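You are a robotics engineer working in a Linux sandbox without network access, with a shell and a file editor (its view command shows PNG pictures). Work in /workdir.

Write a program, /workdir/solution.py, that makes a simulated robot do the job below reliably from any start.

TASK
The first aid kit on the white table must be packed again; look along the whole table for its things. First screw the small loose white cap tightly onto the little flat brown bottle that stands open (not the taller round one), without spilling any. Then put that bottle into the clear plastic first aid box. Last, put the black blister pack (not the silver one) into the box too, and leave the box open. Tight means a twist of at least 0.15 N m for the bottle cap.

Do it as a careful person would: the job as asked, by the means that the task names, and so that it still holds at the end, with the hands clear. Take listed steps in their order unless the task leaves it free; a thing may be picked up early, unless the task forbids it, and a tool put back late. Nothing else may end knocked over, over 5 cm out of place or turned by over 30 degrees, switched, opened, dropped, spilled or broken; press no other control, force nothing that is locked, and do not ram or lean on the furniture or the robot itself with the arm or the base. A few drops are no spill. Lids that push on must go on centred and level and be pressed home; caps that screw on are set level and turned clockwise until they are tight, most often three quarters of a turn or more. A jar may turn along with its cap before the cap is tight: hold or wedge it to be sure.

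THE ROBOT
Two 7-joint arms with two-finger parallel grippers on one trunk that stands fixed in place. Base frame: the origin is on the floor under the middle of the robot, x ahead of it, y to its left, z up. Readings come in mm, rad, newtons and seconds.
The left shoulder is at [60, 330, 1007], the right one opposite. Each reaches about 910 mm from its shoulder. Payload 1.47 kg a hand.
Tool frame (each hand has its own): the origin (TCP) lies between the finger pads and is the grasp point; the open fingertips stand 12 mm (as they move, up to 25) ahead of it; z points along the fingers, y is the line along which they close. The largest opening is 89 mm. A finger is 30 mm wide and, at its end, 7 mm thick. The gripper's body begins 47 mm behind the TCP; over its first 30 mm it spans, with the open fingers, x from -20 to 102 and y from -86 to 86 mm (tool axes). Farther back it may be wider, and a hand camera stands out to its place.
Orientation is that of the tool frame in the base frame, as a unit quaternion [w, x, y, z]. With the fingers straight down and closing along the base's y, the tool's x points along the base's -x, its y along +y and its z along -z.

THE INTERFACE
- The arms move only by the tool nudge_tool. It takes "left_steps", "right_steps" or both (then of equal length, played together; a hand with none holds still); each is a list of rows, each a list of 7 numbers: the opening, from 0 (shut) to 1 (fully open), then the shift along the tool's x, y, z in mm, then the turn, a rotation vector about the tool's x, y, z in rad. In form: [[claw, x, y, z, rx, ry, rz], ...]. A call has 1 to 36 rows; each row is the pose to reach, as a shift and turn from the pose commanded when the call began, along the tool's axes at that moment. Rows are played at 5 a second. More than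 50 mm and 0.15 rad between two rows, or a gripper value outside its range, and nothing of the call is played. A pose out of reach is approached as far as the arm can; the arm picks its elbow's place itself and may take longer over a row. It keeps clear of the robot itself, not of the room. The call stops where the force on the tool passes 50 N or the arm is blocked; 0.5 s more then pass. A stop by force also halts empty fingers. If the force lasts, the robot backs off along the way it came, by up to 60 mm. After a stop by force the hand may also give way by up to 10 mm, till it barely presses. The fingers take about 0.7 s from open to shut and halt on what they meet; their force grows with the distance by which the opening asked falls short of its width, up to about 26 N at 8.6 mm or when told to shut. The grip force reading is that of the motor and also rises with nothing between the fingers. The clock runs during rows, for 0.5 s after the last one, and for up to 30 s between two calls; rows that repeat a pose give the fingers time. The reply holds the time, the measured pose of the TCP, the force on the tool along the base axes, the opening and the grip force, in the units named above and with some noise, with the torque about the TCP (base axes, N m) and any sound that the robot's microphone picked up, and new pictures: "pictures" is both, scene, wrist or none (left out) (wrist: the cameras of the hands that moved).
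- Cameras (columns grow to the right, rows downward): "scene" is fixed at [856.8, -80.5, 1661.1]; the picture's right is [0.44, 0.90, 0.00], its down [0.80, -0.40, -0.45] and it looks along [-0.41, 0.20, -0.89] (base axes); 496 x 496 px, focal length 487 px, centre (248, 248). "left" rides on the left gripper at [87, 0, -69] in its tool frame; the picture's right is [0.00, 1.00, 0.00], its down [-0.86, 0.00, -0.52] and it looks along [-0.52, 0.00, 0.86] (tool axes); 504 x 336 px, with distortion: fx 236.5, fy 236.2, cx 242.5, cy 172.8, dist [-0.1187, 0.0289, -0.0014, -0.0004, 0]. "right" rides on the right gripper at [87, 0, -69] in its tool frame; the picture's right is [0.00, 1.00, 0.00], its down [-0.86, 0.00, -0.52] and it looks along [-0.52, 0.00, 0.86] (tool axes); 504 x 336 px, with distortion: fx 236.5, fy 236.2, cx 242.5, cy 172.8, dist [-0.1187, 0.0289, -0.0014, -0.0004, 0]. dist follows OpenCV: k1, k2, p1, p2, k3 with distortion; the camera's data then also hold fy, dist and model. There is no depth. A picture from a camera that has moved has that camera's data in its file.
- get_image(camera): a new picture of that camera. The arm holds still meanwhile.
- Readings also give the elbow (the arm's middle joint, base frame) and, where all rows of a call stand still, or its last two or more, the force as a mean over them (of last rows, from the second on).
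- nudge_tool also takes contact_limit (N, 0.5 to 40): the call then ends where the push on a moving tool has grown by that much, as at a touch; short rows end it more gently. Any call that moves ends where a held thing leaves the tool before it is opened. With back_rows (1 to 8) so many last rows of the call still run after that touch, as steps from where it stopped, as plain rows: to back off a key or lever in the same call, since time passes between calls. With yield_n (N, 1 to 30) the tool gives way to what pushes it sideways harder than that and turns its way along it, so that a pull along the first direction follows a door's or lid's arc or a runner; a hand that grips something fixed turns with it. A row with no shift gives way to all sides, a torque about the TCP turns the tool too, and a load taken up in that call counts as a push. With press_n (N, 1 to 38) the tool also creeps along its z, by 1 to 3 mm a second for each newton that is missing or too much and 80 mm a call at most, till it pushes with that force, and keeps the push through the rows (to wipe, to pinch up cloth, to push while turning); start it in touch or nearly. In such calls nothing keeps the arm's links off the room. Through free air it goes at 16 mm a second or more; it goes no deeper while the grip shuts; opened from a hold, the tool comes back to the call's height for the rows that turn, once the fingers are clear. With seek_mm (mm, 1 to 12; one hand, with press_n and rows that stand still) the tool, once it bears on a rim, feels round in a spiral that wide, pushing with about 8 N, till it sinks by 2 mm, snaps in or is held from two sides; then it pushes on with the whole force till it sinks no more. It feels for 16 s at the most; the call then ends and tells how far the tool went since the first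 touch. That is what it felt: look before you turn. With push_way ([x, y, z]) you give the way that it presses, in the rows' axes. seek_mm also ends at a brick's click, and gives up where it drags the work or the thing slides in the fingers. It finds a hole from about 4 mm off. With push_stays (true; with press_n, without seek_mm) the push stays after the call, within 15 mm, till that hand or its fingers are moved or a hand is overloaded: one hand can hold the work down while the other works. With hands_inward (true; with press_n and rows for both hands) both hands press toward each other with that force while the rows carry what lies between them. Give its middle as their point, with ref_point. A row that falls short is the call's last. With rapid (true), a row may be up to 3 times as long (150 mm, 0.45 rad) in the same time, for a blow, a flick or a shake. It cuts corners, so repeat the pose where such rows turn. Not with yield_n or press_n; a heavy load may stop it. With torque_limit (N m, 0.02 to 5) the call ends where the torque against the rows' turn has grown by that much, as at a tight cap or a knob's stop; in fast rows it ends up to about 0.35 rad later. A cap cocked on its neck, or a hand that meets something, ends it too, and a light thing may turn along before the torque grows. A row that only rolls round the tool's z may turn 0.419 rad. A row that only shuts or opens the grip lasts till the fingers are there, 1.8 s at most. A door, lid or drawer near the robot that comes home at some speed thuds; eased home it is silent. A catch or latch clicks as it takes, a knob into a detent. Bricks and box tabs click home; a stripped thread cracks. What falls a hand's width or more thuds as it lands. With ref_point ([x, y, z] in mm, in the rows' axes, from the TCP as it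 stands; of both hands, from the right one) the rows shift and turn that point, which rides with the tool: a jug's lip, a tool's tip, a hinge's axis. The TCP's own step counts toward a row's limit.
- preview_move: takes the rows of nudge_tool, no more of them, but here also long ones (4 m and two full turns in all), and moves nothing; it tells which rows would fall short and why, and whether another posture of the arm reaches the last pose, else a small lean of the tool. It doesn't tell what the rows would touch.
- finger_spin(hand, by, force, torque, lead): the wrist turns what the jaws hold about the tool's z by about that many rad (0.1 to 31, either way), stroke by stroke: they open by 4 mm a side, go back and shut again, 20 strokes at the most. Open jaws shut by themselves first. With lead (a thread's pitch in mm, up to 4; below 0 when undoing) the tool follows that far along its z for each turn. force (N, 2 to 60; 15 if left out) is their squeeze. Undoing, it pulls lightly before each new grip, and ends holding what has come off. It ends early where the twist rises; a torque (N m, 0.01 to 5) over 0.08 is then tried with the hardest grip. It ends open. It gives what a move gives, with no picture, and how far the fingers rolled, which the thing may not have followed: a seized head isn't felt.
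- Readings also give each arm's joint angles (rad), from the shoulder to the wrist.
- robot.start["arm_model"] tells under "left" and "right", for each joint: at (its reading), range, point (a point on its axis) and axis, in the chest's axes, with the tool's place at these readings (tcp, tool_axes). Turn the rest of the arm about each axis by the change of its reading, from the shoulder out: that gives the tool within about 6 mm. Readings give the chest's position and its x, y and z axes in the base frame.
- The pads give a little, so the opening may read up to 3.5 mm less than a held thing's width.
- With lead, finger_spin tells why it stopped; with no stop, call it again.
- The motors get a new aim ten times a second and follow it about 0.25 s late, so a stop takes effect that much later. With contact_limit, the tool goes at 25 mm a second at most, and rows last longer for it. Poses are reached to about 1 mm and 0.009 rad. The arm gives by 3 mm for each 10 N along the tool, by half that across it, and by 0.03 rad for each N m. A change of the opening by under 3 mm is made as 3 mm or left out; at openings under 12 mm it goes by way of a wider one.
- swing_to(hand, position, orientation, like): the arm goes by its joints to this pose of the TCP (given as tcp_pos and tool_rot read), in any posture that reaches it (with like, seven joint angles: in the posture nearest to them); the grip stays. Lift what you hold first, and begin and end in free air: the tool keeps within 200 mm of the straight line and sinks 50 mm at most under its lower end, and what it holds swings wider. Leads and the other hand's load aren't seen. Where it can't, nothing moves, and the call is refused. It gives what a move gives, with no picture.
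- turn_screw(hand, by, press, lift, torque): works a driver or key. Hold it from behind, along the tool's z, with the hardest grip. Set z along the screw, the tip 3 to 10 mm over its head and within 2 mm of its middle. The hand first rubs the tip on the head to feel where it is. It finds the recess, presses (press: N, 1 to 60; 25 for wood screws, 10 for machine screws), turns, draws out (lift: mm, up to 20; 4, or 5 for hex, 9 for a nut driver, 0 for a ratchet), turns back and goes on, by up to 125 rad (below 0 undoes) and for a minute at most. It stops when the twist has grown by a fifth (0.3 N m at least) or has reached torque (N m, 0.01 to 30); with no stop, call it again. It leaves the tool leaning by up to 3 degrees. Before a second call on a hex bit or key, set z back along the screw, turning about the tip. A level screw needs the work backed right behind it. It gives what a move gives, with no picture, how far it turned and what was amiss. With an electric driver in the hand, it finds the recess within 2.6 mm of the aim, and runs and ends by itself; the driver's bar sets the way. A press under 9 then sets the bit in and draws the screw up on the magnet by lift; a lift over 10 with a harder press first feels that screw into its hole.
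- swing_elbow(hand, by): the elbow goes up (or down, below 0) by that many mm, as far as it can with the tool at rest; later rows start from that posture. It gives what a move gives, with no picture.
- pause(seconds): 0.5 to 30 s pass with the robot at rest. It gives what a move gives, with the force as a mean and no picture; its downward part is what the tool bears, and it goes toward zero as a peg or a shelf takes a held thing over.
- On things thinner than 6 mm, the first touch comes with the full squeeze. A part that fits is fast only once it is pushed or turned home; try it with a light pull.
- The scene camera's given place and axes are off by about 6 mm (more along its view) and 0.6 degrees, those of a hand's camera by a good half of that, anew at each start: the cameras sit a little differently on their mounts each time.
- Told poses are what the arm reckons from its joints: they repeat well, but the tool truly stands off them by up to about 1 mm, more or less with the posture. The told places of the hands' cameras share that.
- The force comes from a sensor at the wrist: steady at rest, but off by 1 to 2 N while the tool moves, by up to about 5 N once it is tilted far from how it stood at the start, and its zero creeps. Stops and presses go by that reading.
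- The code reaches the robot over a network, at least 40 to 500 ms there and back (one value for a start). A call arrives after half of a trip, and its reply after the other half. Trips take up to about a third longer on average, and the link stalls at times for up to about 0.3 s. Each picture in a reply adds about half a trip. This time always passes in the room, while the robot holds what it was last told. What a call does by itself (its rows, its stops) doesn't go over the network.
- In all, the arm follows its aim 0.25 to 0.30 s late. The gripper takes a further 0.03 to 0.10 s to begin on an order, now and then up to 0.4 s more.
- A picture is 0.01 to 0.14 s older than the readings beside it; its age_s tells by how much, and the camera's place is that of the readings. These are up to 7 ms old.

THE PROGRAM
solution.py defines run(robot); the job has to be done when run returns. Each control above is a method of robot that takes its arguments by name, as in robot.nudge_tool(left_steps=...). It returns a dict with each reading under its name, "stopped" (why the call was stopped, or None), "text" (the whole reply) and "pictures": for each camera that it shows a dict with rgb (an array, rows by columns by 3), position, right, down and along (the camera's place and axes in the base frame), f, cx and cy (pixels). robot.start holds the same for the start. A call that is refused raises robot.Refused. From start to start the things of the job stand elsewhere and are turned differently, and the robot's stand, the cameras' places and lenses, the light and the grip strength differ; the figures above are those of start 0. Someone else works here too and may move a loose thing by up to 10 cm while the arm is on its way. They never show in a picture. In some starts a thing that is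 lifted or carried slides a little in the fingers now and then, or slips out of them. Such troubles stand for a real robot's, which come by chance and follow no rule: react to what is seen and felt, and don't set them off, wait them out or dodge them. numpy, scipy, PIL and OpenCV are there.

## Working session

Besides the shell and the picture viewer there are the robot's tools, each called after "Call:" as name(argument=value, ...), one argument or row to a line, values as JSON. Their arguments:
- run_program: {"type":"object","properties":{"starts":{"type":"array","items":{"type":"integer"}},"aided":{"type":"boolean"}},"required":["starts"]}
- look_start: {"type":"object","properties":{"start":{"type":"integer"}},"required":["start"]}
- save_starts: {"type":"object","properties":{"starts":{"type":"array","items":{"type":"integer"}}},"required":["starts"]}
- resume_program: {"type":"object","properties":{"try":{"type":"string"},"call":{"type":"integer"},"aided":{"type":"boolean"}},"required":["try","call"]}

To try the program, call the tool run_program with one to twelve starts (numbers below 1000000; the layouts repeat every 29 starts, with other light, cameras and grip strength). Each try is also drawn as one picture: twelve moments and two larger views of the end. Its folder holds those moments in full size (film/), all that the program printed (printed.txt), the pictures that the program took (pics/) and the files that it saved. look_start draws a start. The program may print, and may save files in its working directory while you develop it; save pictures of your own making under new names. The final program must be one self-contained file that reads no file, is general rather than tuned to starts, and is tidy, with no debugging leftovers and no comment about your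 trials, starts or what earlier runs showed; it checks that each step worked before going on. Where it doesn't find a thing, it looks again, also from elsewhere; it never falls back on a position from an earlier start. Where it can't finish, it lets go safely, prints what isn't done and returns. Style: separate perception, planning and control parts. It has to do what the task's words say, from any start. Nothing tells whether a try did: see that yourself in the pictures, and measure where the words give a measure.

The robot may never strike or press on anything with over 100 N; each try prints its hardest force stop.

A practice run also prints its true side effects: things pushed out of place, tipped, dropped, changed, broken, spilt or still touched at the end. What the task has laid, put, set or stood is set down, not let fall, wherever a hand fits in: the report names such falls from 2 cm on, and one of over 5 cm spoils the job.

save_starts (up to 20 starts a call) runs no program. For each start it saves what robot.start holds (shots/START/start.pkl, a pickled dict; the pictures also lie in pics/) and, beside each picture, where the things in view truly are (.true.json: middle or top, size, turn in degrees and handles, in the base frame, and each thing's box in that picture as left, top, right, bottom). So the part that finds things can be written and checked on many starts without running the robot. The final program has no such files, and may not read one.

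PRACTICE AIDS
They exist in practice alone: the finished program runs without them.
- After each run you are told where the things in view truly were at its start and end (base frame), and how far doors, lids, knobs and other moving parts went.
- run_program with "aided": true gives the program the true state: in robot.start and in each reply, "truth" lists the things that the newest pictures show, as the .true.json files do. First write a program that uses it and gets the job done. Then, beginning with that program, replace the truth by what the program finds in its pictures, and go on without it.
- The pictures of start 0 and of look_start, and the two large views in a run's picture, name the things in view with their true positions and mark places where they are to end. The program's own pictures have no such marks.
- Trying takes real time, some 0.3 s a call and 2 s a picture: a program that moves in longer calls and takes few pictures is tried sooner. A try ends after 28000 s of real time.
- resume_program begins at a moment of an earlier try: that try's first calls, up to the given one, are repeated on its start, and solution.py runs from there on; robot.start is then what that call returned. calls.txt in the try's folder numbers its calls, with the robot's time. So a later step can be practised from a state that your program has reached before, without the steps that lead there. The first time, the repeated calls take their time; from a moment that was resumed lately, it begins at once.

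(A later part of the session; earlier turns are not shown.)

```bash
cd /workdir; sed -n 1,520p solution.py
```

```text
"""Pack the first aid kit: cap the flat brown bottle, then put it and the black blister pack into the box.

Parts: geometry, perception (pictures to places), planning (places to poses), control (poses to robot calls)
and the job, which strings them together and checks every step. Units: mm, rad, N; base frame.
"""
from dataclasses import dataclass, field
from functools import partial
from itertools import combinations, groupby, islice, product, takewhile
from typing import NamedTuple

import cv2
import numpy as np
from scipy import ndimage, optimize
from scipy.spatial import cKDTree
from scipy.spatial.transform import Rotation

rad = np.radians

# The workplace.
TABLE_Z = 730.0
CLEAR_Z = TABLE_Z + 125          # fingertips at this height pass over the box and the bottle
SWING_Z = TABLE_Z + 250          # joint-space swings begin and end at this height
FREE_Y = 505.0                   # a wall stands beside the table's left end; the room is free up to here

# The things of the job.
BOTTLE_HALF = (26.0, 14.0)
BOTTLE_SHOULDER = 68.0
BOTTLE_HEIGHT = 87.0
BOTTLE_WAIST = 34.0              # a fallen bottle's place lies this far from its foot, and heads for its cap
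FALLEN = {"bottle on its face": BOTTLE_HALF, "bottle on its side": BOTTLE_HALF[::-1]}      # half width and half height
CAP_RADIUS = 11.5
CAP_HEIGHT = 14.0
CAP_SEAT_DEPTH = 8.0             # how far the cap sinks over the neck before its thread bears
THREAD_PITCH = 3.0
PACK_HALF = (32.0, 29.5)
PACK_HEIGHT = 4.0
LID_HALF = (85.0, 124.0)         # the box stands in its upturned black lid
LID_HEIGHT = 11.0
FLOOR_HALF = (69.0, 109.0)
FLOOR_HEIGHT = 5.5
MOUTH_HALF = (75.0, 114.0)
RIM_HALF = (81.0, 120.0)
RIM_HEIGHT = 77.0

FULL_OPENING = 88.8
FINGER_HALF = 15.0
UP = np.array([0.0, 0.0, 1.0])


# ======================================================================================================
# Geometry
# ======================================================================================================

def wrap(angle, period=2 * np.pi):
    return (angle + period / 2) % period - period / 2


def heading(yaw):
    return np.array([np.cos(yaw), np.sin(yaw)])


def turned(points, yaw):
    """Plane points turned about the origin."""
    c, s = np.cos(yaw), np.sin(yaw)
    return np.asarray(points, float) @ np.array([[c, s], [-s, c]])


def at_height(points, z):
    """Plane points as space points."""
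    points = np.asarray(points, float)
    return np.concatenate([points, np.full(points.shape[:-1] + (1,), float(z))], axis=-1)


def distance(a, b):
    return float(np.linalg.norm(np.subtract(a, b)))


def ring(radius, count=24):
    return radius * heading(np.arange(count) * 2 * np.pi / count).T


def outline(half, step=8.0):
    """Points round a rectangle with these half sides."""
    corners = np.array([(1, 1), (-1, 1), (-1, -1), (1, -1), (1, 1)]) * half
    return np.vstack([np.linspace(a, b, int(distance(a, b) / step) + 1, endpoint=False)
                      for a, b in zip(corners, corners[1:])])


class Place(NamedTuple):
    """Where a thing stands: its middle, the heading of its first axis and the height of its foot."""
    xy: np.ndarray
    yaw: float = 0.0
    z: float = TABLE_Z

    def points(self, local, height=0.0):
        return at_height(self.xy + turned(local, self.yaw), self.z + height)

    def local(self, xy):
        return turned(np.asarray(xy)[..., :2] - self.xy, -self.yaw)


class Pose(NamedTuple):
    """A tool pose. yaw is the heading of the camera's side; tilt leans the fingers from straight down that way."""
    position: np.ndarray
    yaw: float
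    tilt: float = 0.0

    @property
    def axes(self):
        c, s, cy, sy = np.cos(self.tilt), np.sin(self.tilt), np.cos(self.yaw), np.sin(self.yaw)
        return np.array([[cy * c, sy, cy * s], [sy * c, -cy, sy * s], [s, 0.0, -c]])

    def point(self, local):
        return self.position + np.asarray(local, float) @ self.axes.T

    def shifted(self, shift):
        return self._replace(position=self.position + shift)

    def raised(self, height):
        return self.shifted(height * UP)

    def with_point_at(self, local, point):
        """The same attitude, moved so that a point of the tool lies at a given place."""
        return self.shifted(point - self.point(local))

    def towards(self, other, step, turn):
        """Evenly spaced poses on the straight way to another pose, the last being that pose."""
        angle = np.hypot(other.yaw - self.yaw, other.tilt - self.tilt)
        count = int(max(1, np.ceil(distance(self.position, other.position) / step), np.ceil(angle / turn)))
        return [Pose(*(a + (b - a) * k / count for a, b in zip(self, other))) for k in range(1, count + 1)]


def fingertip(opening):
    """How far the fingertips stand ahead of the TCP: they swing forward on their links as they close."""
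    return np.sqrt(55.0 ** 2 - (opening / 2 - 8.9) ** 2) - 30.0


def hand_blocks(opening):
    """The gripper as blocks in the tool frame, mirrored in y: lower corners and upper corners."""
    gap, tip = opening / 2, fingertip(opening)
    knuckle_back, knuckle_out = 61.5 + 0.23 * opening, 55.5 - 0.13 * opening
    links = [[-11, gap, tip - knuckle_back - 12, 11, gap + 16 + (knuckle_out - 16) * (part + 0.15),
              tip - 40 - (knuckle_back - 40) * part] for part in np.arange(6) / 6]
    blocks = np.array(links + [
        [-16, gap, tip - 12, 16, gap + 9, tip],                     # fingertip
        [-16, gap, -45, 16, gap + 16, tip - 7],                     # finger
        [-29, 0, -100, 29, 54, -45],                                # body
        [-40, 0, -160, 40, 54, -100],
        [-48, 0, -280, 48, 52, -160],                               # wrist
        [-58, 0, -121, 0, 19, -81],                                 # block on the back
        [30, 0, -130, 90, 12, -90],                                 # camera and its bracket
        [76, 0, -100, 114, 20, -66]], float)
    return blocks[:, :3], blocks[:, 3:]


# ======================================================================================================
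# Perception
# ======================================================================================================

def sample(image, pixels):
    """An image's values at any array of pixel positions."""
    rows = np.float32(pixels).reshape(len(pixels), -1, 2)
    values = cv2.remap(image, rows, None, cv2.INTER_LINEAR, borderMode=cv2.BORDER_REPLICATE)
    return values.reshape(pixels.shape[:-1] + image.shape[2:])


class Camera(NamedTuple):
    origin: np.ndarray
    axes: np.ndarray        # columns: the picture's right, its down, and the line of sight
    lens: np.ndarray        # fx, fy, cx, cy
    distortion: np.ndarray

    @classmethod
    def of(cls, picture):
        axes = Rotation.from_matrix(np.array([picture["right"], picture["down"], picture["along"]]).T).as_matrix()
        lens = np.array([picture["f"], picture.get("fy", picture["f"]), picture["cx"], picture["cy"]])
        return cls(np.array(picture["position"], float), axes, lens, np.array(picture.get("dist", np.zeros(5)), float))

    def corrected(self, error):
        """The camera shifted along and turned about its own axes."""
        return self._replace(origin=self.origin + self.axes @ error[:3], axes=self.axes @ cv2.Rodrigues(error[3:])[0])

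    def seen_from(self, position, axes):
        return self._replace(origin=(self.origin - position) @ axes, axes=axes.T @ self.axes)

    def project(self, points):
        local = (np.asarray(points, float) - self.origin) @ self.axes
        x, y = np.moveaxis(np.clip(local[..., :2] / np.maximum(local[..., 2:], 1.0), -3, 3), -1, 0)
        k1, k2, p1, p2, k3 = self.distortion
        r2 = np.minimum(x * x + y * y, 2.5)
        gain = 1 + r2 * (k1 + r2 * (k2 + r2 * k3)) + 2 * (p1 * y + p2 * x)
        return np.stack([x * gain + p2 * r2, y * gain + p1 * r2], axis=-1) * self.lens[:2] + self.lens[2:]

    def at_level(self, pixels, z):
        """Where the rays through some pixels meet a level plane."""
        flat = ((np.reshape(pixels, (-1, 1, 2)) - self.lens[2:]) / self.lens[:2])
        rays = at_height(cv2.undistortPoints(flat, np.eye(3), self.distortion)[:, 0], 1.0) @ self.axes.T
        return (self.origin + rays * (z - self.origin[2]) / np.minimum(rays[:, 2:], -0.02))[:, :2]


def normals_of(tangents):
    """The unit normals that point out of an outline with these tangents."""
    return tangents[:, ::-1] * (1, -1) / np.maximum(np.linalg.norm(tangents, axis=1, keepdims=True), 1e-9)


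def steepest_fall(image, pixels, normals, reach, or_rise=False):
    """For each point of an outline: how far out along its normal an image falls most steeply, and by how much."""
    steps = np.arange(-reach - 1, reach + 1.01, 0.25)
    across = pixels[:, None] + steps[:, None] * normals[:, None]
    profile = np.mean([sample(image, across + aside * normals_of(normals)[:, None]) for aside in (-2, 0, 2)], axis=0)
    falls = profile[:, :-8] - profile[:, 8:]
    falls = np.abs(falls) if or_rise else falls
    best = falls.argmax(axis=1)[:, None]
    strongest = np.take_along_axis(falls, best, 1)
    weights = np.clip(falls - 0.6 * strongest, 1e-9, None) * (np.abs(np.arange(falls.shape[1]) - best) <= 6)
    return weights @ steps[4:-4] / weights.sum(axis=1), strongest[:, 0]


# ---- the hand cameras' mounts ----

# The edges that outline a finger in its hand's camera, from the inner side of its tip (tool axes).
FINGER_EDGES = [((15, 9.2, -27), (15, 9.1, -18)), ((15, 8.3, -12), (15, 8.2, -3)), ((15, 5.8, -0.75), (15, 2.4, -0.75)),
                ((10, 0, -1.6), (-11, 0, -1.6)), ((-13.5, 0, -4), (-13.5, 0, -26))]
MOUNT_SPREAD = np.array([3.0, 3.0, 5.0, 0.0015, 0.0015, 0.004])


def mount_error(camera, darkness, opening):
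    """How a hand's camera (given in the tool frame) is off its told place, from where it sees its own fingers."""
    finger = np.vstack([np.linspace(a, b, 8) for a, b in FINGER_EDGES]) + (0, opening / 2, fingertip(opening))
    ways = np.repeat([np.subtract(b, a) / distance(a, b) for a, b in FINGER_EDGES], 8, axis=0)
    points, ways = np.vstack([finger, finger * (1, -1, 1)]), np.vstack([-ways, ways * (1, -1, 1)])
    error = np.zeros(6)
    for reach in (28, 20, 12, 6, 3, 2):
        pixels = camera.corrected(error).project(points)
        normals = normals_of(camera.corrected(error).project(points + ways) - pixels)
        targets = pixels + normals * steepest_fall(darkness, pixels, normals, reach)[0][:, None]

        def misfit(guess):
            return np.r_[np.sum((camera.corrected(guess).project(points) - targets) * normals, axis=1) / 0.4,
                         guess / MOUNT_SPREAD]

        error = optimize.least_squares(misfit, error, loss="soft_l1", x_scale=MOUNT_SPREAD).x
    return error, float(np.percentile(np.abs(misfit(error)[:-6]), 80)) * 0.4


# ---- pictures ----

class View:
    """A hand camera's picture, freed of its colour cast and scaled so that the white table is about 1."""

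    def __init__(self, rgb, camera, own_hand):
        rgb = rgb.astype(np.float32) + 0.5
        grey = rgb.mean(axis=2)
        light = grey > np.percentile(grey, 45)
        self.camera, self.clear = camera, ~own_hand
        self.colour = rgb / np.median(rgb[light] / grey[light, None], axis=0) / np.percentile(grey, 70)
        self.shade = np.log(cv2.GaussianBlur(self.colour.mean(axis=2), (0, 0), 0.6) + 0.06)
        red, green, blue = np.moveaxis(cv2.GaussianBlur(self.colour, (0, 0), 0.9), 2, 0)
        redness = (red - green) / ((red + green + blue) / 3 + 0.05)
        self.brown = np.clip((redness - 0.12) / 0.2, 0, 1) * np.clip((0.37 - green) / 0.1, 0, 1) * self.clear

    def shows(self, pixels):
        """Which pixel positions lie in the picture and clear of the hand."""
        columns, rows = np.moveaxis(np.round(pixels).astype(int), -1, 0)
        height, width = self.clear.shape
        within = (columns > 0) & (columns < width - 1) & (rows > 0) & (rows < height - 1)
        return within & self.clear[rows * within, columns * within]

    def outside(self, clouds, margin):
        """The pixels that show neither the hand nor any of some things, given as point clouds."""
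        masks = [~silhouette(self.camera, cloud, self.clear.shape, margin) for cloud in clouds]
        return np.all([self.clear, *masks], axis=0)

    def laid_flat(self, image, points):
        """An image's values at a grid of space points; nan where the view does not show them."""
        pixels = self.camera.project(points)
        values = sample(image, pixels)
        values[~self.shows(pixels)] = np.nan
        return values


def silhouette(camera, points, size, margin=0):
    """The pixels that the hull of some space points takes up, and a margin round them."""
    mask = np.zeros(size, np.uint8)
    cv2.fillConvexPoly(mask, cv2.convexHull(np.round(camera.project(points)).astype(np.int32)), 1)
    return cv2.dilate(mask, np.ones((2 * margin + 1,) * 2)) > 0


def hand_mask(camera, opening, size):
    """The pixels that the fingers and the gripper's body take up; the camera is given in the tool frame."""
    blocks = np.maximum(hand_blocks(opening), (-np.inf, 0, -60)).transpose(1, 2, 0)[:9]
    return np.any([silhouette(camera, np.array(list(product(*block))) * (1, side, 1), size)
                   for block in blocks for side in (-1, 1)], axis=0)


def grid(low, high, step):
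    return np.stack(np.meshgrid(*(np.arange(a, b + step / 2, step) for a, b in zip(low, high)), indexing="ij"), axis=-1)


def peaks(scores, least, most=20):
    """(score, index) for the highest peaks of a map."""
    smooth = ndimage.gaussian_filter(scores, 0.7)
    tops = zip(*np.nonzero((smooth == ndimage.maximum_filter(smooth, 9)) & (scores > least)))
    return sorted(((float(scores[top]), top) for top in tops), reverse=True)[:most]


# ---- things that are known by their outline ----

class Outline(NamedTuple):
    """The edge of a thing's level top, which is lighter (contrast over 0) or darker than what lies round it."""
    points: np.ndarray
    normals: np.ndarray
    levels: tuple           # the heights at which its edge shows on the camera's side and on the far side
    contrast: float
    margin: float           # the search compares spots this far inside and outside of the edge
    yaws: tuple = (0.0,)
    either_way: bool = False    # shadows may turn the contrast round

    @classmethod
    def disc(cls, radius, *rest):
        return cls(ring(radius), ring(1.0), *rest)

    @classmethod
    def rectangle(cls, half, corner, *rest):
        normals = np.repeat(np.round(ring(1.0, 4)), 8, axis=0)
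        parts = np.tile(np.linspace(-1, 1, 8), 4)[:, None]
        return cls(normals * half + normals[:, ::-1] * np.subtract(half, corner) * parts, normals, *rest)

    def search(self, views, low, high, z):
        """(score, place) for the places in an area that look most like the thing, the best first."""
        step = self.margin / 2
        border = int((np.linalg.norm(self.points, axis=1).max() + self.margin) / step) + 2
        spots = grid(low - border * step, high + border * step, step)
        shades = [view.laid_flat(view.shade, at_height(spots, z + np.mean(self.levels))) for view in views]
        spots = spots[border:-border, border:-border]
        rows, columns = spots.shape[:2]
        scores = []
        for yaw in self.yaws:
            total, count = np.zeros((2, rows, columns), np.float32)
            rims = (turned(self.points + side * self.margin * self.normals, yaw) for side in (-1, 1))
            inner, outer = (np.round(rim / step).astype(int) + border for rim in rims)
            for shade, ((a, b), (c, d)) in product(shades, zip(inner, outer)):
                steps = (shade[a:a + rows, b:b + columns] - shade[c:c + rows, d:d + columns]) / self.contrast
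                seen = np.isfinite(steps)
                total += np.fmin(np.fmax(steps, -1), 1) * seen
                count += seen
            scores.append(total / np.maximum(count, 0.7 * len(self.points) * min(len(views), 2)))
        best, turns = np.max(scores, axis=0), np.argmax(scores, axis=0)
        return [(score, Place(spots[peak], self.yaws[turns[peak]], z)) for score, peak in peaks(best, 0.3)]

    def _edges(self, view, place, reach):
        """For the outline's points: their heights; their edges' pixels, normals and strengths; which are in view."""
        facing = np.sum((place.local(view.camera.origin) - self.points) * self.normals, axis=1) > 0
        heights = np.where(facing, *self.levels)
        pixels, beside = (view.camera.project(place.points(points) + heights[:, None] * UP)
                          for points in (self.points, self.points + turned(self.normals, -np.pi / 2)))
        normals = normals_of(beside - pixels)
        reach = 1.5 + reach * np.median(np.linalg.norm(beside - pixels, axis=1))
        shifts, falls = steepest_fall(view.shade / self.contrast, pixels, normals, reach, self.either_way)
        shown = view.shows(pixels + 2 * normals) & view.shows(pixels - 2 * normals)
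        return heights, pixels + shifts[:, None] * normals, normals, np.clip(2 * falls, 0, 1) * shown, shown

    def fit(self, views, place):
        """The share of the outline that the views bear out at the nearby place that suits them best, and that place."""
        for reach in (self.margin, self.margin / 3, 0):
            edges = [(view, *self._edges(view, place, reach)) for view in views]

            def moved(change):
                return place._replace(xy=place.xy + change[:2], yaw=place.yaw + change[2] / 50 * (len(self.yaws) > 1))

            def misses(change):
                points = moved(change).points(self.points)
                return np.vstack([(view.camera.project(points + heights[:, None] * UP) - pixels) * normals
                                  for view, heights, pixels, normals, _, _ in edges]).sum(axis=1)

            weights, shown = (np.concatenate([edge[k] for edge in edges]) for k in (4, 5))
            change = optimize.least_squares(lambda change: np.r_[weights * misses(change), change / 30], np.zeros(3),
                                            loss="cauchy" if reach == 0 else "soft_l1", f_scale=0.6).x
            support = np.sum(weights * (np.abs(misses(change)) < 1.2)) / max(shown.sum(), 0.7 * len(self.points))
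            place = moved(change)
        return support, place


LID = Outline.rectangle((84.3, 123.7), 32, (5.0, LID_HEIGHT), -0.4, 10.0, rad(np.arange(-90, 90, 6)))
PACK = Outline.rectangle((31.0, 28.5), 6, (1.0, -3.5), -0.7, 5.0, rad(np.arange(0, 180, 9)))
CAP = Outline.disc(CAP_RADIUS, (CAP_HEIGHT - 1,) * 2, 0.12, 3.0, (0.0,), True)
MOUTH = Outline.disc(6.2, (BOTTLE_HEIGHT,) * 2, -0.25, 1.6)


# ---- the bottle, which is known by its brown glass ----

class Glass:
    """The bottle's surface as a mesh, to compare with the brown in a view."""
    # Cross sections from the middle of the foot to that of the mouth: cells up to it, height, half sides, squareness.
    SECTIONS = np.array([(0, 1, 0.5, 0.5, 5), (4, 1, 24.2, 12.5, 5), (16, 60, 25.5, 13.3, 5), (19, 63.5, 24.5, 12.5, 5),
                         (24, 70, 20.5, 8.5, 3.8), (29, 73.5, 7.7, 7.7, 2), (33, 87, 7.7, 7.7, 2),
                         (34, 87, 6.2, 6.2, 2), (36, 87, 0.5, 0.5, 2)])
    LABEL = (21.5, 6.0, 60.0)       # half width, bottom and top

    def __init__(self, capped, axes=np.eye(3), foot=(0, 0, 0)):
        """The bottle's own axes (as rows) and its foot are given in the frame of its place."""
        self.capped, self.axes, self.foot = capped, np.array(axes), np.array(foot)
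        self.fallen = self.axes[2, 2] == 0
        cells, *columns = self.SECTIONS.T
        rows = np.arange(cells[-1] + 1)[:, None]
        height, length, width, squareness = (np.interp(rows, cells, values) for values in columns)
        x, y = heading(np.linspace(0, 2 * np.pi, 49))
        scale = (np.abs(x) ** squareness + np.abs(y) ** squareness) ** (-1 / squareness)
        self.mesh = np.stack(np.broadcast_arrays(length * x * scale, width * y * scale, height), axis=-1)
        self.middles, *diagonals = self._cells(self.mesh)
        self.normals = np.cross(*diagonals)
        self.normals /= np.linalg.norm(self.normals, axis=-1, keepdims=True)
        x, y, z = np.moveaxis(self.middles, -1, 0)
        self.bare = (np.abs(x) > self.LABEL[0]) | (z > self.LABEL[2]) | (self.fallen & (z < self.LABEL[1]))
        self.neck = z > 73.5
        # The mouth looks black, and the thin strips round a label that faces the camera are blurred into it.
        mouth, strips = self.neck & (np.hypot(x, y) < 6), (np.abs(x) < 24.3) & (z > 2) & (z < 63)
        self.plain = np.where(self.fallen & strips, 0.15, 1.0) * ~mouth

    @staticmethod
    def _cells(mesh):
        """The middle and the two diagonals of each cell of a mesh."""
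        a, b, c, d = mesh[:-1, :-1], mesh[:-1, 1:], mesh[1:, 1:], mesh[1:, :-1]
        return (a + b + c + d) / 4, c - a, d - b

    def _placed(self, place, points):
        """Where some points of the bottle's own frame lie in the room."""
        points = points @ self.axes + self.foot
        return place.points(points[..., :2]) + points[..., 2:] * UP

    def _compare(self, view, place):
        """In pixels: the brown that a bottle at a place explains, and the brown that it should show and does not."""
        if not view.shows(view.camera.project(self._placed(place, at_height(ring(30, 4), 60)))).any():
            return 0.0, 0.0
        pixels, one, other = self._cells(view.camera.project(self._placed(place, self.mesh)))
        areas = np.maximum(one[..., 1] * other[..., 0] - one[..., 0] * other[..., 1], 0) / 2 * view.shows(pixels)
        eye = np.r_[place.local(view.camera.origin), view.camera.origin[2] - place.z]
        rays = self.axes @ (eye - self.foot) - self.middles
        # The neck, or the cap on it, hides the glass whose rays to the camera pass through it.
        radius, top = (CAP_RADIUS, BOTTLE_HEIGHT + 2) if self.capped else (8.2, BOTTLE_HEIGHT)
        levels = np.linspace(75, top, 4)[:, None, None]
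        rises = np.maximum(levels - self.middles[..., 2], 0) / np.maximum(rays[..., 2], 1)
        apart = np.linalg.norm(self.middles[..., :2] + rises[..., None] * rays[..., :2], axis=-1).min(axis=0)
        areas = areas * np.where(self.neck, not self.capped, self.bare * np.clip((apart - radius) / 2 + 0.5, 0, 1))
        # Glass that is seen at a glance mirrors its surroundings, and need not look brown.
        facing = np.sum(rays * self.normals, axis=-1) / np.linalg.norm(rays, axis=-1)
        sure = np.clip((facing - np.where(self.middles[..., 2] < 62, 0.4, 0.1)) / 0.25, 0.05, 1) * self.plain
        brown = sample(view.brown, pixels)
        return np.sum(areas * brown ** 2), np.sum(areas * sure * (1 - brown) ** 2)

    def _gain(self, views, place):
        return sum(np.subtract(*self._compare(view, place)) for view in views)

    def likeness(self, views, place):
        """From 0 to 1: how well the bottle's glass and the brown near it cover each other."""
        shared, whole, ends = 0.0, 30.0, (-65, 140) if self.fallen else (0, BOTTLE_HEIGHT + 12)
        halo = self._placed(place, np.vstack([at_height(ring(38), height) for height in ends]))
        for view in views:
            explained, missing = self._compare(view, place)
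            shared += explained
            whole += missing + max(explained, np.sum(view.brown[silhouette(view.camera, halo, view.clear.shape)] ** 2))
        return shared / whole

    def _spots(self, views, z):
        """Spots where the bottle may be: under the patches of brown, or of brown on both sides of a cap or label."""
        levels = z + self.foot[2] + self.axes[2, 2] * np.array([68, 45])
        for view, reach in product(views, (3, 21)):
            joined = cv2.dilate(cv2.erode(np.uint8(view.brown > 0.5), np.ones((2, 2))), np.ones((reach, reach)))
            _, _, stats, middles = cv2.connectedComponentsWithStats(joined)
            for middle in middles[1:][stats[1:, cv2.CC_STAT_AREA] > (reach + 7) ** 2]:
                yield from (view.camera.at_level(middle, level)[0] for level in levels)

    def _guess(self, views, xy, z):
        """The best of a few places round a spot."""
        shifts, yaws = [np.zeros(2), *ring(9, 5)], rad(np.arange(0, 360 if self.fallen else 180, 36))
        return max((Place(xy + shift, yaw, z) for shift, yaw in product(shifts, yaws)),
                   key=lambda place: self._gain(views, place))

    def _fit(self, views, place):
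        """The nearby place that explains most of the brown."""
        def placed(values):
            return Place(values[:2], values[2] / 30, place.z)

        guess = np.r_[place.xy, 30 * place.yaw]
        for span in (8.0, 3.0):
            options = {"initial_simplex": guess + span * np.eye(4, 3), "xatol": span / 16, "fatol": np.inf}
            guess = optimize.minimize(lambda values: -self._gain(views, placed(values)), guess,
                                      method="Nelder-Mead", options=options).x
        return placed(guess)

    def _end_signs(self, views, place, reverse):
        """What speaks for a heading against its reverse: edges round the cap, and dark glass at the foot's corners."""
        cap = self._placed(place, np.vstack([at_height(ring(CAP_RADIUS), height) for height in (78, 91)]))
        body, other = (self._placed(each, self.mesh[self.mesh[..., 2] < 74]) for each in (place, reverse))
        edges, corners = [0.0], [0.0]
        for view in views:
            round_cap = silhouette(view.camera, cap, view.clear.shape, 2) & view.outside([body], 3)
            edges += list(np.linalg.norm(slopes(view.shade), axis=2)[round_cap])
            corners += list(view.shade[silhouette(view.camera, body, view.clear.shape) & view.outside([other], 0)])
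        return np.mean(edges) - 0.3 * np.mean(corners)

    def _right_way_round(self, views, place, near):
        """A fallen bottle's place or its reverse, which the brown alone hardly tells apart."""
        pair = (place, self._fit(views, place._replace(yaw=place.yaw + np.pi)))
        return best_of([(self.likeness(views, one) + self._end_signs(views, one, other)
                         + (0.1 * np.cos(one.yaw - near.yaw) if near else 0), one)
                        for one, other in (pair, pair[::-1])], 0)

    def find(self, views, area, near=None):
        spots = []
        for spot in self._spots(views, area.z):
            if area.holds(spot) and all(distance(spot, other) > 14 for other in spots):
                spots.append(spot)
        guesses = sorted((self._guess(views, xy, area.z) for xy in spots),
                         key=lambda place: -self.likeness(views, place))[:3]
        guesses += [guess._replace(yaw=guess.yaw + turn) for guess in guesses[:1] for turn in rad([-30, 30])]
        places = [self._fit(views, guess) for guess in guesses + [near] * (near is not None)]
        place = best_of([(self.likeness(views, place), place) for place in places if area.holds(place.xy)],
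                        0.4 if self.fallen else 0.55)
        return self._right_way_round(views, place, near) if place and self.fallen else place
```

```bash
cd /workdir; sed -n 521,960p solution.py
```

```text
OPEN_GLASS = Glass(False)
CAPPED_GLASS = {
    "bottle": Glass(True),
    "bottle on its face": Glass(True, [(0, 1, 0), (0, 0, 1), (1, 0, 0)], (-BOTTLE_WAIST, 0, BOTTLE_HALF[1])),
    "bottle on its side": Glass(True, [(0, 0, 1), (0, -1, 0), (1, 0, 0)], (-BOTTLE_WAIST, 0, BOTTLE_HALF[0]))}


def greys(view, points):
    """The brightness at those of some space points that a view shows."""
    pixels = view.camera.project(points)
    return sample(view.colour, pixels).mean(axis=-1)[view.shows(pixels)]


def tint(colour):
    return np.ptp(colour, axis=-1) / (colour.mean(axis=-1) + 0.15)


def patch(radius):
    return np.vstack([ring(radius * part, 12) for part in (0.33, 0.66, 1.0)])


def slopes(shade):
    """An image's gradient, with strong edges counting little more than faint ones."""
    gradient = np.dstack(np.gradient(cv2.GaussianBlur(shade, (0, 0), 0.8)))
    return np.nan_to_num(gradient / (np.linalg.norm(gradient, axis=2, keepdims=True) + 0.05)).astype(np.float32)


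def drawn_cap(foot, step):
    """How a white cap on bare table looks, laid flat at the height of its top: the top lit, the side in shade."""
    spots = grid((-17 * step,) * 2, (17 * step,) * 2, step)
    top, *lower = (np.linalg.norm(spots - part * foot, axis=2) - CAP_RADIUS for part in np.linspace(0, 1, 5))
    around = -0.15 * np.exp(-np.maximum(lower[-1], 0) / 6)
    side = np.clip(0.5 - np.min(lower, axis=0) / step, 0, 1)
    return (around * (1 - side) - 0.4 * side) * np.clip(0.5 + top / step, 0, 1)


def search_cap(views, area, step=1.5, tile=40):
    """(score, place) for the spots of an area that look most like the cap in the two views that show it best."""
    spots = grid(area.low - 17 * step, area.high + 17 * step, step)
    maps = np.zeros((len(views), spots.shape[0] - 34, spots.shape[1] - 34), np.float32)
    for view, likeness in zip(views, maps):
        shade = view.laid_flat(view.shade, at_height(spots, TABLE_Z + CAP_HEIGHT))
        shown, origin = ndimage.minimum_filter(np.isfinite(shade), 17)[17:-17, 17:-17], view.camera.origin
        behind = spots + (spots - origin[:2]) * CAP_HEIGHT / (origin[2] - TABLE_Z - CAP_HEIGHT)
        seen = slopes(shade) * area.on_table(behind, 5)[..., None]
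        for row, column in product(*(range(0, size, tile) for size in likeness.shape)):
            part = np.s_[row:row + tile, column:column + tile]
            if shown[part].any():
                towards = origin - at_height(spots[17:, 17:][part].mean(axis=(0, 1)), TABLE_Z)
                expected = slopes(drawn_cap(towards[:2] * CAP_HEIGHT / towards[2], step))
                window = seen[row:row + tile + 34, column:column + tile + 34]
                likeness[part] = cv2.matchTemplate(window, expected, cv2.TM_CCORR_NORMED) * shown[part]
    if len(views) > 1:
        maps = np.sort(ndimage.maximum_filter(maps, (1, 3, 3)), axis=0)[-2:]
    return [(score, Place(spots[17:, 17:][peak])) for score, peak in peaks(maps.mean(axis=0), 0.3)]


# ---- the things of the job ----

class Area(NamedTuple):
    """Where a thing is looked for: a rectangle behind the table's edge, on the box's floor or outside the box."""
    low: np.ndarray
    high: np.ndarray
    box: Place = None
    inside: bool = False
    edge: Place = None

    @classmethod
    def round(cls, xy, radius, box=None, inside=False):
        return cls(xy - radius, xy + radius, box, inside)

    @property
    def z(self):
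        return TABLE_Z + FLOOR_HEIGHT * self.inside

    def on_table(self, xy, inset):
        return np.full(xy.shape[:-1], True) if self.edge is None else self.edge.local(xy)[..., 0] > inset

    def holds(self, xy):
        in_box = self.box is not None and np.all(np.abs(self.box.local(xy)) < MOUTH_HALF)
        return np.all(self.low <= xy) and np.all(xy <= self.high) and self.on_table(xy, -8) and in_box == self.inside


def best_of(rated, least):
    score, place = max(rated, key=lambda pair: pair[0], default=(0, None))
    return place if score > least else None


def find_box(views, area, near=None):
    place = best_of(LID.search(views, area.low, area.high, TABLE_Z), 0.66)
    shifts = [np.zeros(2), *ring(7, 6)]
    return place and best_of([LID.fit(views, place._replace(xy=place.xy + shift)) for shift in shifts], 0.4)


def is_black(view, pack):
    """Whether each quarter of the pack's place that a view shows is black, and darker than what lies round it."""
    quarters = [greys(view, pack.points(patch(10) + middle, 2)) for middle in product((-15, 15), repeat=2)]
    quarters, around = [np.median(grey) for grey in quarters if len(grey) > 12], greys(view, pack.points(ring(48, 48)))
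    return len(quarters) > 1 and len(around) > 12 and max(quarters) < min(0.22, 0.62 * np.percentile(around, 60))


def rim_share(view, pack):
    """The share of the pack's outline along which a view shows its thin light rim."""
    across = PACK.points[:, None] + np.arange(-7, 7.1, 0.5)[:, None] * PACK.normals[:, None]
    shade = view.laid_flat(view.shade, pack.points(across, 1))
    return float(np.mean(np.any(shade[:, 6:-6] - np.maximum(shade[:, :-12], shade[:, 12:]) > 0.2, axis=1)))


def find_pack(views, area, near=None):
    """The pack is the one black square of its size; the silver pack is light. On the box's dark floor its rim tells."""
    guesses = [place for _, place in PACK.search(views, area.low, area.high, area.z) if area.holds(place.xy)]
    fits = [PACK.fit(views, guess._replace(yaw=guess.yaw + turn))
            for guess in guesses[:4] + [near] * (near is not None) for turn in (0, np.pi / 2)]
    fits = [(support, place) for support, place in fits
            if area.holds(place.xy) and any(is_black(view, place) for view in views)]
    if area.inside:
        return best_of([(max(rim_share(view, place) for view in views), place) for _, place in fits], 0.55)
    return best_of(fits, 0.45)


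def find_cap(views, area, near=None):
    if near and distance(views[0].camera.origin, near.points((0, 0))) < 185:
        # From close by the cap lies in the hand's shadow, and only its rim shows that it is still there.
        support, seen = CAP.fit(views, near)
        return near if support > 0.55 and distance(seen.xy, near.xy) < 3 else None
    place = best_of([(score + 0.1 * (near is not None and distance(place.xy, near.xy) < 10), place)
                     for score, place in search_cap(views, area) if area.holds(place.xy)], 0.6)
    return place and CAP.fit(views, place)[1]


FINDERS = {"box": find_box, "pack": find_pack, "cap": find_cap, "bottle": OPEN_GLASS.find}


def find_neck(view, bottle):
    """The middle of the open bottle's mouth, which shows as a black disc in the brown."""
    guess = best_of(MOUTH.search([view], bottle.xy - 10, bottle.xy + 10, bottle.z), 0.4)
    place = guess and best_of([MOUTH.fit([view], guess)], 0.5)
    return place and place.xy


def wears_cap(views, bottle):
    """Whether the bottle's top is white rather than black."""
    top = np.concatenate([greys(view, bottle.points(patch(5), BOTTLE_HEIGHT + 1)) for view in views])
    return len(top) > 0 and np.median(top) > 0.3


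# ---- what else is there ----

def taken_spots(spots, verdicts):
    """The spots of a grid that some view shows as taken (1) and none as free (0), without specks; nan is for unseen."""
    taken = np.fmin.reduce(verdicts + [np.full(spots.shape[:2], np.nan)]) > 0.5
    taken = ndimage.binary_opening(ndimage.binary_closing(taken, iterations=2), np.ones((3, 3)))
    thinned = (np.indices(taken.shape) % 3 == 0).all(axis=0) | ~ndimage.binary_erosion(taken)
    return spots[taken & thinned][:, :2]


def box_contents(views, box, known):
    """The spots of the box's floor that are taken by other things than the known ones, given as point clouds."""
    spots, verdicts = box.points(grid(np.negative(FLOOR_HALF), FLOOR_HALF, 2.0), FLOOR_HEIGHT + 14), []
    for view in views:
        inner = box.points(outline(np.subtract(FLOOR_HALF, 5)), FLOOR_HEIGHT)
        floor = silhouette(view.camera, inner, view.clear.shape) & view.outside(known, 4)
        if floor.sum() > 1000:
            shade = view.shade - np.median(view.shade[floor])
            red, green, blue = np.moveaxis(np.log(cv2.GaussianBlur(view.colour, (0, 0), 2.0) + 0.03), 2, 0)
            warmth = red - (green + blue) / 2
            tinted = np.abs(warmth - np.median(warmth[floor])) > 0.07
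            other = (shade > 0.55) | (shade < -0.45) | (tinted & (shade < 0.2))
            verdicts.append(view.laid_flat(np.float32(np.where(floor, other, np.nan)), spots))
    return taken_spots(spots, verdicts)


def table_clutter(views, area, edge, known):
    """The spots of the table where coloured or black things lie, other than the known ones, given as point clouds."""
    spots, verdicts = at_height(grid(area.low, area.high, 4.0), TABLE_Z + 12), []
    for view in views:
        colour = cv2.GaussianBlur(view.colour, (0, 0), 1.2)
        other = (tint(colour) > 0.2) | (colour.mean(axis=2) < 0.22)
        verdicts.append(view.laid_flat(np.float32(np.where(view.outside(known, 4), other, np.nan)), spots))
    spots = taken_spots(spots, verdicts)
    return spots[edge.local(spots)[:, 0] > 12]


def table_edge(views, things, step=2.0):
    """The table's front edge, facing inward: the line in front of some spots of it that two views agree on.

    The two views are taken from different distances, so that they disagree on lines at any other height.
    """
    pairs = [(a, b) for a, b in combinations(range(len(views)), 2)
             if abs(views[a].camera.origin[0] - views[b].camera.origin[0]) > 60]
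    low, high = np.min(things, axis=0), np.max(things, axis=0)
    spots, rated = grid((-330, -300), (-4, 300), step), []
    for yaw in rad(np.arange(-8, 8.1, 0.5)):
        frame, lines = Place(np.array([low[0], (low[1] + high[1]) / 2]), yaw), []
        for view in views:
            shade = view.laid_flat(view.shade, frame.points(spots))
            slope = ndimage.convolve1d(np.gradient(shade, axis=0), np.ones(7) / 7, axis=1)
            strength = np.clip(np.abs(slope) / 0.025, 0, 1)
            line = np.nansum(strength, axis=1) / np.maximum(np.isfinite(strength).sum(axis=1), 200 / step)
            lines.append(ndimage.maximum_filter1d(line - ndimage.median_filter(line, 15), 3))
        agreed = ndimage.uniform_filter1d(np.max([np.minimum(lines[a], lines[b]) for a, b in pairs], axis=0), 3)
        rated.append((agreed.max(), Place(frame.points((spots[agreed.argmax(), 0, 0], 0))[:2], yaw)))
    return best_of(rated, 0.27)


class Eyes:
    """Takes pictures with the hands' cameras, and learns from the first ones how each camera sits on its mount."""

    def __init__(self, link):
        self.link = link
        self.errors = {"left": np.zeros(6), "right": np.zeros(6)}
        self.open_handed = {"left": [], "right": []}

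    def view(self, hand):
        picture = self.link.call("get_image", camera=hand.side)["pictures"][hand.side]
        camera, rgb, earlier = Camera.of(picture), picture["rgb"], self.open_handed[hand.side]
        mounted = camera.seen_from(hand.pose.position, hand.axes)
        if hand.width > FULL_OPENING - 0.5 and len(earlier) < 3:
            earlier.append(rgb.mean(axis=2, dtype=np.float32))
            error, misfit = mount_error(mounted, -np.max(earlier, axis=0), hand.width)
            if misfit < 1.2:
                self.errors[hand.side] = error
        error = self.errors[hand.side]
        return View(rgb, camera.corrected(error), hand_mask(mounted.corrected(error), hand.width, rgb.shape[:2]))
# ======================================================================================================
# Planning
# ======================================================================================================

def hand_corners(opening):
    low, high = hand_blocks(opening)
    return np.array([(x, side * b[1], z) for a, b in zip(low, high)
                     for x, side, z in product((a[0], b[0]), (-1, 1), (a[2], b[2]))])


def hand_gaps(pose, opening, cloud, most=30.0):
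    """Each obstacle point's distance from the gripper, capped at `most`."""
    local = (cloud - pose.position) @ pose.axes
    local[:, 1] = np.abs(local[:, 1])
    gaps = np.full(len(cloud), float(most))
    for low, high in zip(*hand_blocks(opening)):
        outside = np.maximum(np.maximum(low - local, local - high), 0)
        gaps = np.minimum(gaps, np.sqrt(np.einsum("ij,ij->i", outside, outside)))
    return gaps


def clearance(pose, opening, cloud, most=30.0):
    near = np.linalg.norm(cloud - pose.point((20, 0, -100)), axis=1) < 190 + most
    return float(hand_gaps(pose, opening, cloud[near], most).min(initial=most))


def column(place, local, top, bottom=0.0):
    return np.vstack([place.points(local, h) for h in np.linspace(bottom, top, int((top - bottom) / 14) + 2)])


def solid(kind, place):
    """A thing's surface as obstacle points."""
    if kind == "bottle":
        return np.vstack([column(place, outline(BOTTLE_HALF), BOTTLE_SHOULDER),
                          column(place, ring(CAP_RADIUS, 10), BOTTLE_HEIGHT + 4, BOTTLE_SHOULDER)])
    if kind in FALLEN:
        half_length, (half_width, half_height) = BOTTLE_HEIGHT / 2 + 2, FALLEN[kind]
        return column(place, outline((half_length, half_width)) + (half_length - BOTTLE_WAIST, 0), 2 * half_height)
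    if kind == "cap":
        return column(place, ring(CAP_RADIUS, 10), CAP_HEIGHT)
    if kind == "pack":
        return place.points(outline(PACK_HALF), PACK_HEIGHT)
    walls = [place.points(outline(half), height) for half, height in
             zip(np.linspace(FLOOR_HALF, MOUTH_HALF, 5), np.linspace(FLOOR_HEIGHT, RIM_HEIGHT, 5))]
    return np.vstack(walls + [column(place, outline(RIM_HALF), RIM_HEIGHT, RIM_HEIGHT - 8),
                              place.points(outline(LID_HALF), LID_HEIGHT)])


@dataclass
class World:
    """What is known of the table."""
    places: dict = field(default_factory=dict)
    seen_at: list = field(default_factory=list)                                # spots known to be table
    clutter: np.ndarray = field(default_factory=lambda: np.zeros((0, 2)))      # spots where other things lie
    contents: np.ndarray = field(default_factory=lambda: np.zeros((0, 2)))     # taken spots of the box's floor
    edge: Place = None                                                         # the table's front edge, facing inward
    capped: bool = False                                                       # whether the cap sits on the bottle

    def note(self, kind, place):
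        if kind in CAPPED_GLASS:
            self.places = {other: known for other, known in self.places.items() if other not in CAPPED_GLASS}
        self.places[kind] = place
        self.seen_at += list(place.points(outline(LID_HALF, 300))[:, :2]) if kind == "box" else [place.xy]

    def obstacles(self, *ignored):
        clouds = [solid(kind, place) for kind, place in self.places.items() if kind not in ignored]
        return np.vstack(clouds + [column(Place(np.zeros(2)), self.contents, FLOOR_HEIGHT + 40, FLOOR_HEIGHT + 12)])

    def clutter_cloud(self):
        return column(Place(np.zeros(2)), self.clutter, 42.0, 14.0)

    def footprints(self, *ignored):
        """A search tree over everything that takes up room on the table."""
        return cKDTree(np.vstack([self.obstacles(*ignored)[:, :2], self.clutter]))

    def beyond(self, xy):
        """How far a spot lies outside the part of the table that is known to be there, from the things on it."""
        return float(np.max(np.r_[0, np.min(self.seen_at, axis=0) - xy, xy - np.max(self.seen_at, axis=0)]))

    def in_box(self, xy):
        return bool(np.all(np.abs(self.places["box"].local(xy)) < MOUTH_HALF))

    def leftmost(self):
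        return max((xy[1] for xy in self.seen_at), default=0.0)

    def side_limit(self):
        """How far left the arm may go: the wall is some way beyond anything that lies on the table."""
        return max(FREE_Y, self.leftmost() + 80)


class Arm:
    """An arm's kinematics, and the postures that the robot's own controller will pass through."""
    LINK_RADII = np.array([0, 0, 75, 100, 70, 70, 55])

    def __init__(self, start, side):
        model, chest, frame = start["arm_model"][side], start["chest position"], np.array(start["chest axes"])
        self.side, self.sign = side, (1 if side == "left" else -1)
        self.zero, self.limits = np.array(model["at"]), np.array(model["range"])
        self.pivots = np.array(model["point"]) @ frame + chest
        self.spins = np.array(model["axis"]) @ frame
        self.spins /= np.linalg.norm(self.spins, axis=1, keepdims=True)
        self.tcp, self.tool = np.array(model["tcp"]) @ frame + chest, (np.array(model["tool_axes"]) @ frame).T
        self.base = self.pivots[0, :2]

    def azimuth(self, xy):
        return float(np.arctan2(*(xy[:2] - self.base)[::-1]))

    def forward(self, joints):
        """The TCP, the tool's axes, and each joint's pivot and axis."""
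        rotation, shift, pivots, spins = np.eye(3), np.zeros(3), [], []
        for pivot, spin, angle in zip(self.pivots, self.spins, joints - self.zero):
            pivots.append(rotation @ pivot + shift)
            spins.append(rotation @ spin)
            rotation = rotation @ cv2.Rodrigues(spin * angle)[0]
            shift = pivots[-1] - rotation @ pivot
        return rotation @ self.tcp + shift, rotation @ self.tool, np.array(pivots), np.array(spins)

    def solve(self, joints, pose, free=(0, 1, 2, 3, 4, 5, 6), rounds=6):
        """The least joint motion that brings the tool to a pose; None if it does not get there."""
        joints, free = np.array(joints, float), list(free)
        for _ in range(rounds):
            tcp, axes, pivots, spins = self.forward(joints)
            error = np.r_[pose.position - tcp, 300 * cv2.Rodrigues(pose.axes @ axes.T)[0].ravel()]
            if np.linalg.norm(error) < 1.0:
                return joints
            jacobian = np.r_[np.cross(spins, tcp - pivots).T, 300 * spins.T][:, free]
            change = jacobian.T @ np.linalg.solve(jacobian @ jacobian.T + 30 * np.eye(6), error)
            joints[free] += change * min(1.0, 0.3 / np.abs(change).max())
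        return None

    def posture(self, pose):
        """The plain elbow-up posture for a pose."""
        azimuth = self.azimuth(pose.position)
        seed = [-self.sign * azimuth, 0.3, 0, 1.8, 0, 1.0, self.sign * (pose.yaw - azimuth)]
        return self.solve(seed, pose, free=(0, 1, 3, 4, 5, 6), rounds=40)

    def at_ease(self, joints, side_limit):
        """Away from the joints' stops, from a straight elbow or wrist (where the elbow swings out) and the wall."""
        if joints is None or np.any(joints < self.limits[:, 0] + 0.12) or np.any(joints > self.limits[:, 1] - 0.12):
            return False
        reach_left = (self.forward(joints)[2][:, 1] + self.LINK_RADII).max()
        return joints[3] > 0.66 and joints[5] > 0.27 and reach_left < side_limit

    def follow(self, joints, route, side_limit):
        """The posture after going through a route's poses in straight lines; None if it is awkward anywhere."""
        for start, end in zip(route, route[1:]):
            for pose in start.towards(end, 40, 0.2):
                joints = self.solve(joints, pose)
                if not self.at_ease(joints, side_limit):
                    return None
        return joints

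    def entry(self, pose):
        """The pose high up and well within reach from which the hand comes down to a pose."""
        out = pose.position[:2] - self.base
        xy = self.base + out * np.clip(np.linalg.norm(out), 440, 580) / np.linalg.norm(out)
        return pose._replace(position=np.array([xy[0], min(xy[1], FREE_Y - 200), SWING_Z]))

    def can_do(self, route, side_limit, opening):
        """Whether the arm can swing to a route's entry and then follow the route."""
        route = [self.entry(route[0])] + route
        corners = hand_corners(opening)
        if any(pose.point(corners)[:, 1].max() > side_limit for pose in route):
            return False
        joints = self.posture(route[0])
        return self.at_ease(joints, side_limit) and self.follow(joints, route, side_limit) is not None


class Grip(NamedTuple):
    """A way of taking a thing from above."""
    kind: str
    opening: float          # on the way down
    width: float            # on the thing
    closing: tuple          # openings to ask for, one after another, until the grip is firm
    tip_height: float       # of the fingers' lowest corner over the thing's foot
    top: float              # of the thing
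    tilts: tuple            # degrees, the best first
    turns: tuple            # of the hand against the thing, in degrees
    ahead: float = 0.0      # of the thing's middle from the fingers' middle

    def pose(self, place, yaw, tilt):
        """Leaning pads take a thing that lies between them near their lower corner."""
        back = 0.0 if self.ahead else 8.0 * np.sign(tilt)
        height = self.tip_height + (FINGER_HALF - back) * np.sin(tilt)
        return Pose(np.zeros(3), yaw, tilt).with_point_at(
            (-back, 0, fingertip(self.width)), at_height(place.xy - self.ahead * heading(yaw), place.z + height))


ANY_TURN = tuple(range(0, 360, 15))
# A thing may slide in the fingers, so each is taken deep between the pads wherever there is room for that.
FACE_GRIP = Grip("bottle", 54, 2 * BOTTLE_HALF[1], (24, 19), 34, BOTTLE_HEIGHT + 4, (0, 12, 22, 30), (0, 180))
SIDE_GRIP = FACE_GRIP._replace(opening=76, width=2 * BOTTLE_HALF[0], closing=(47, 42), turns=(90, 270))
BODY_GRIPS = (FACE_GRIP, FACE_GRIP._replace(tip_height=44), SIDE_GRIP, SIDE_GRIP._replace(tip_height=44))
FALLEN_GRIPS = {kind: grip._replace(kind=kind, tip_height=3, top=2 * FALLEN[kind][1], turns=(0, 180))
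                for kind, grip in zip(FALLEN, (SIDE_GRIP, FACE_GRIP))}
CAP_GRIP = Grip("cap", 48, 2 * CAP_RADIUS, (0,), 2, CAP_HEIGHT, (0, 12, 22), ANY_TURN)
# The pack is too flat for that as it lies. It is slid part way over the table's edge, where the fingers reach below it.
DRAG_GRIP = Grip("pack", 24, 24, (), PACK_HEIGHT, PACK_HEIGHT, (0, 12, 22), ANY_TURN)
PACK_INSET = 7.5            # of the overhanging pack's middle from the edge
DRAG_LAG = 1.5              # the pack stays this far behind the fingertips that slide it
PACK_GRIP = Grip("pack", FULL_OPENING, sum(PACK_HALF), (60, 55, 50), -16, PACK_HEIGHT, (0, 5, 8, 12), (0,),
                 ahead=PACK_INSET + FINGER_HALF + 2.5)

# The turns after which a thing looks alike.
PERIOD = {"bottle": np.pi, "pack": np.pi / 2, "box": np.pi, "cap": 1e-6, **dict.fromkeys(FALLEN, 2 * np.pi)}
LOW_LIFT = 5.0
SLIDE_ROOM = 24.0           # left under a carried thing where it passes over something
HOLD_YAWS = rad([116, 108, 88])     # the sides from which the left hand may hold the bottle
STROKE = rad(80)            # how far the right hand can turn the cap and keep clear of the left


def over(pose, opening, height=CLEAR_Z):
    """The pose straight above, with the hand's lowest point at a given height."""
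    return pose.raised(height - pose.point(hand_corners(opening))[:, 2].min())
```

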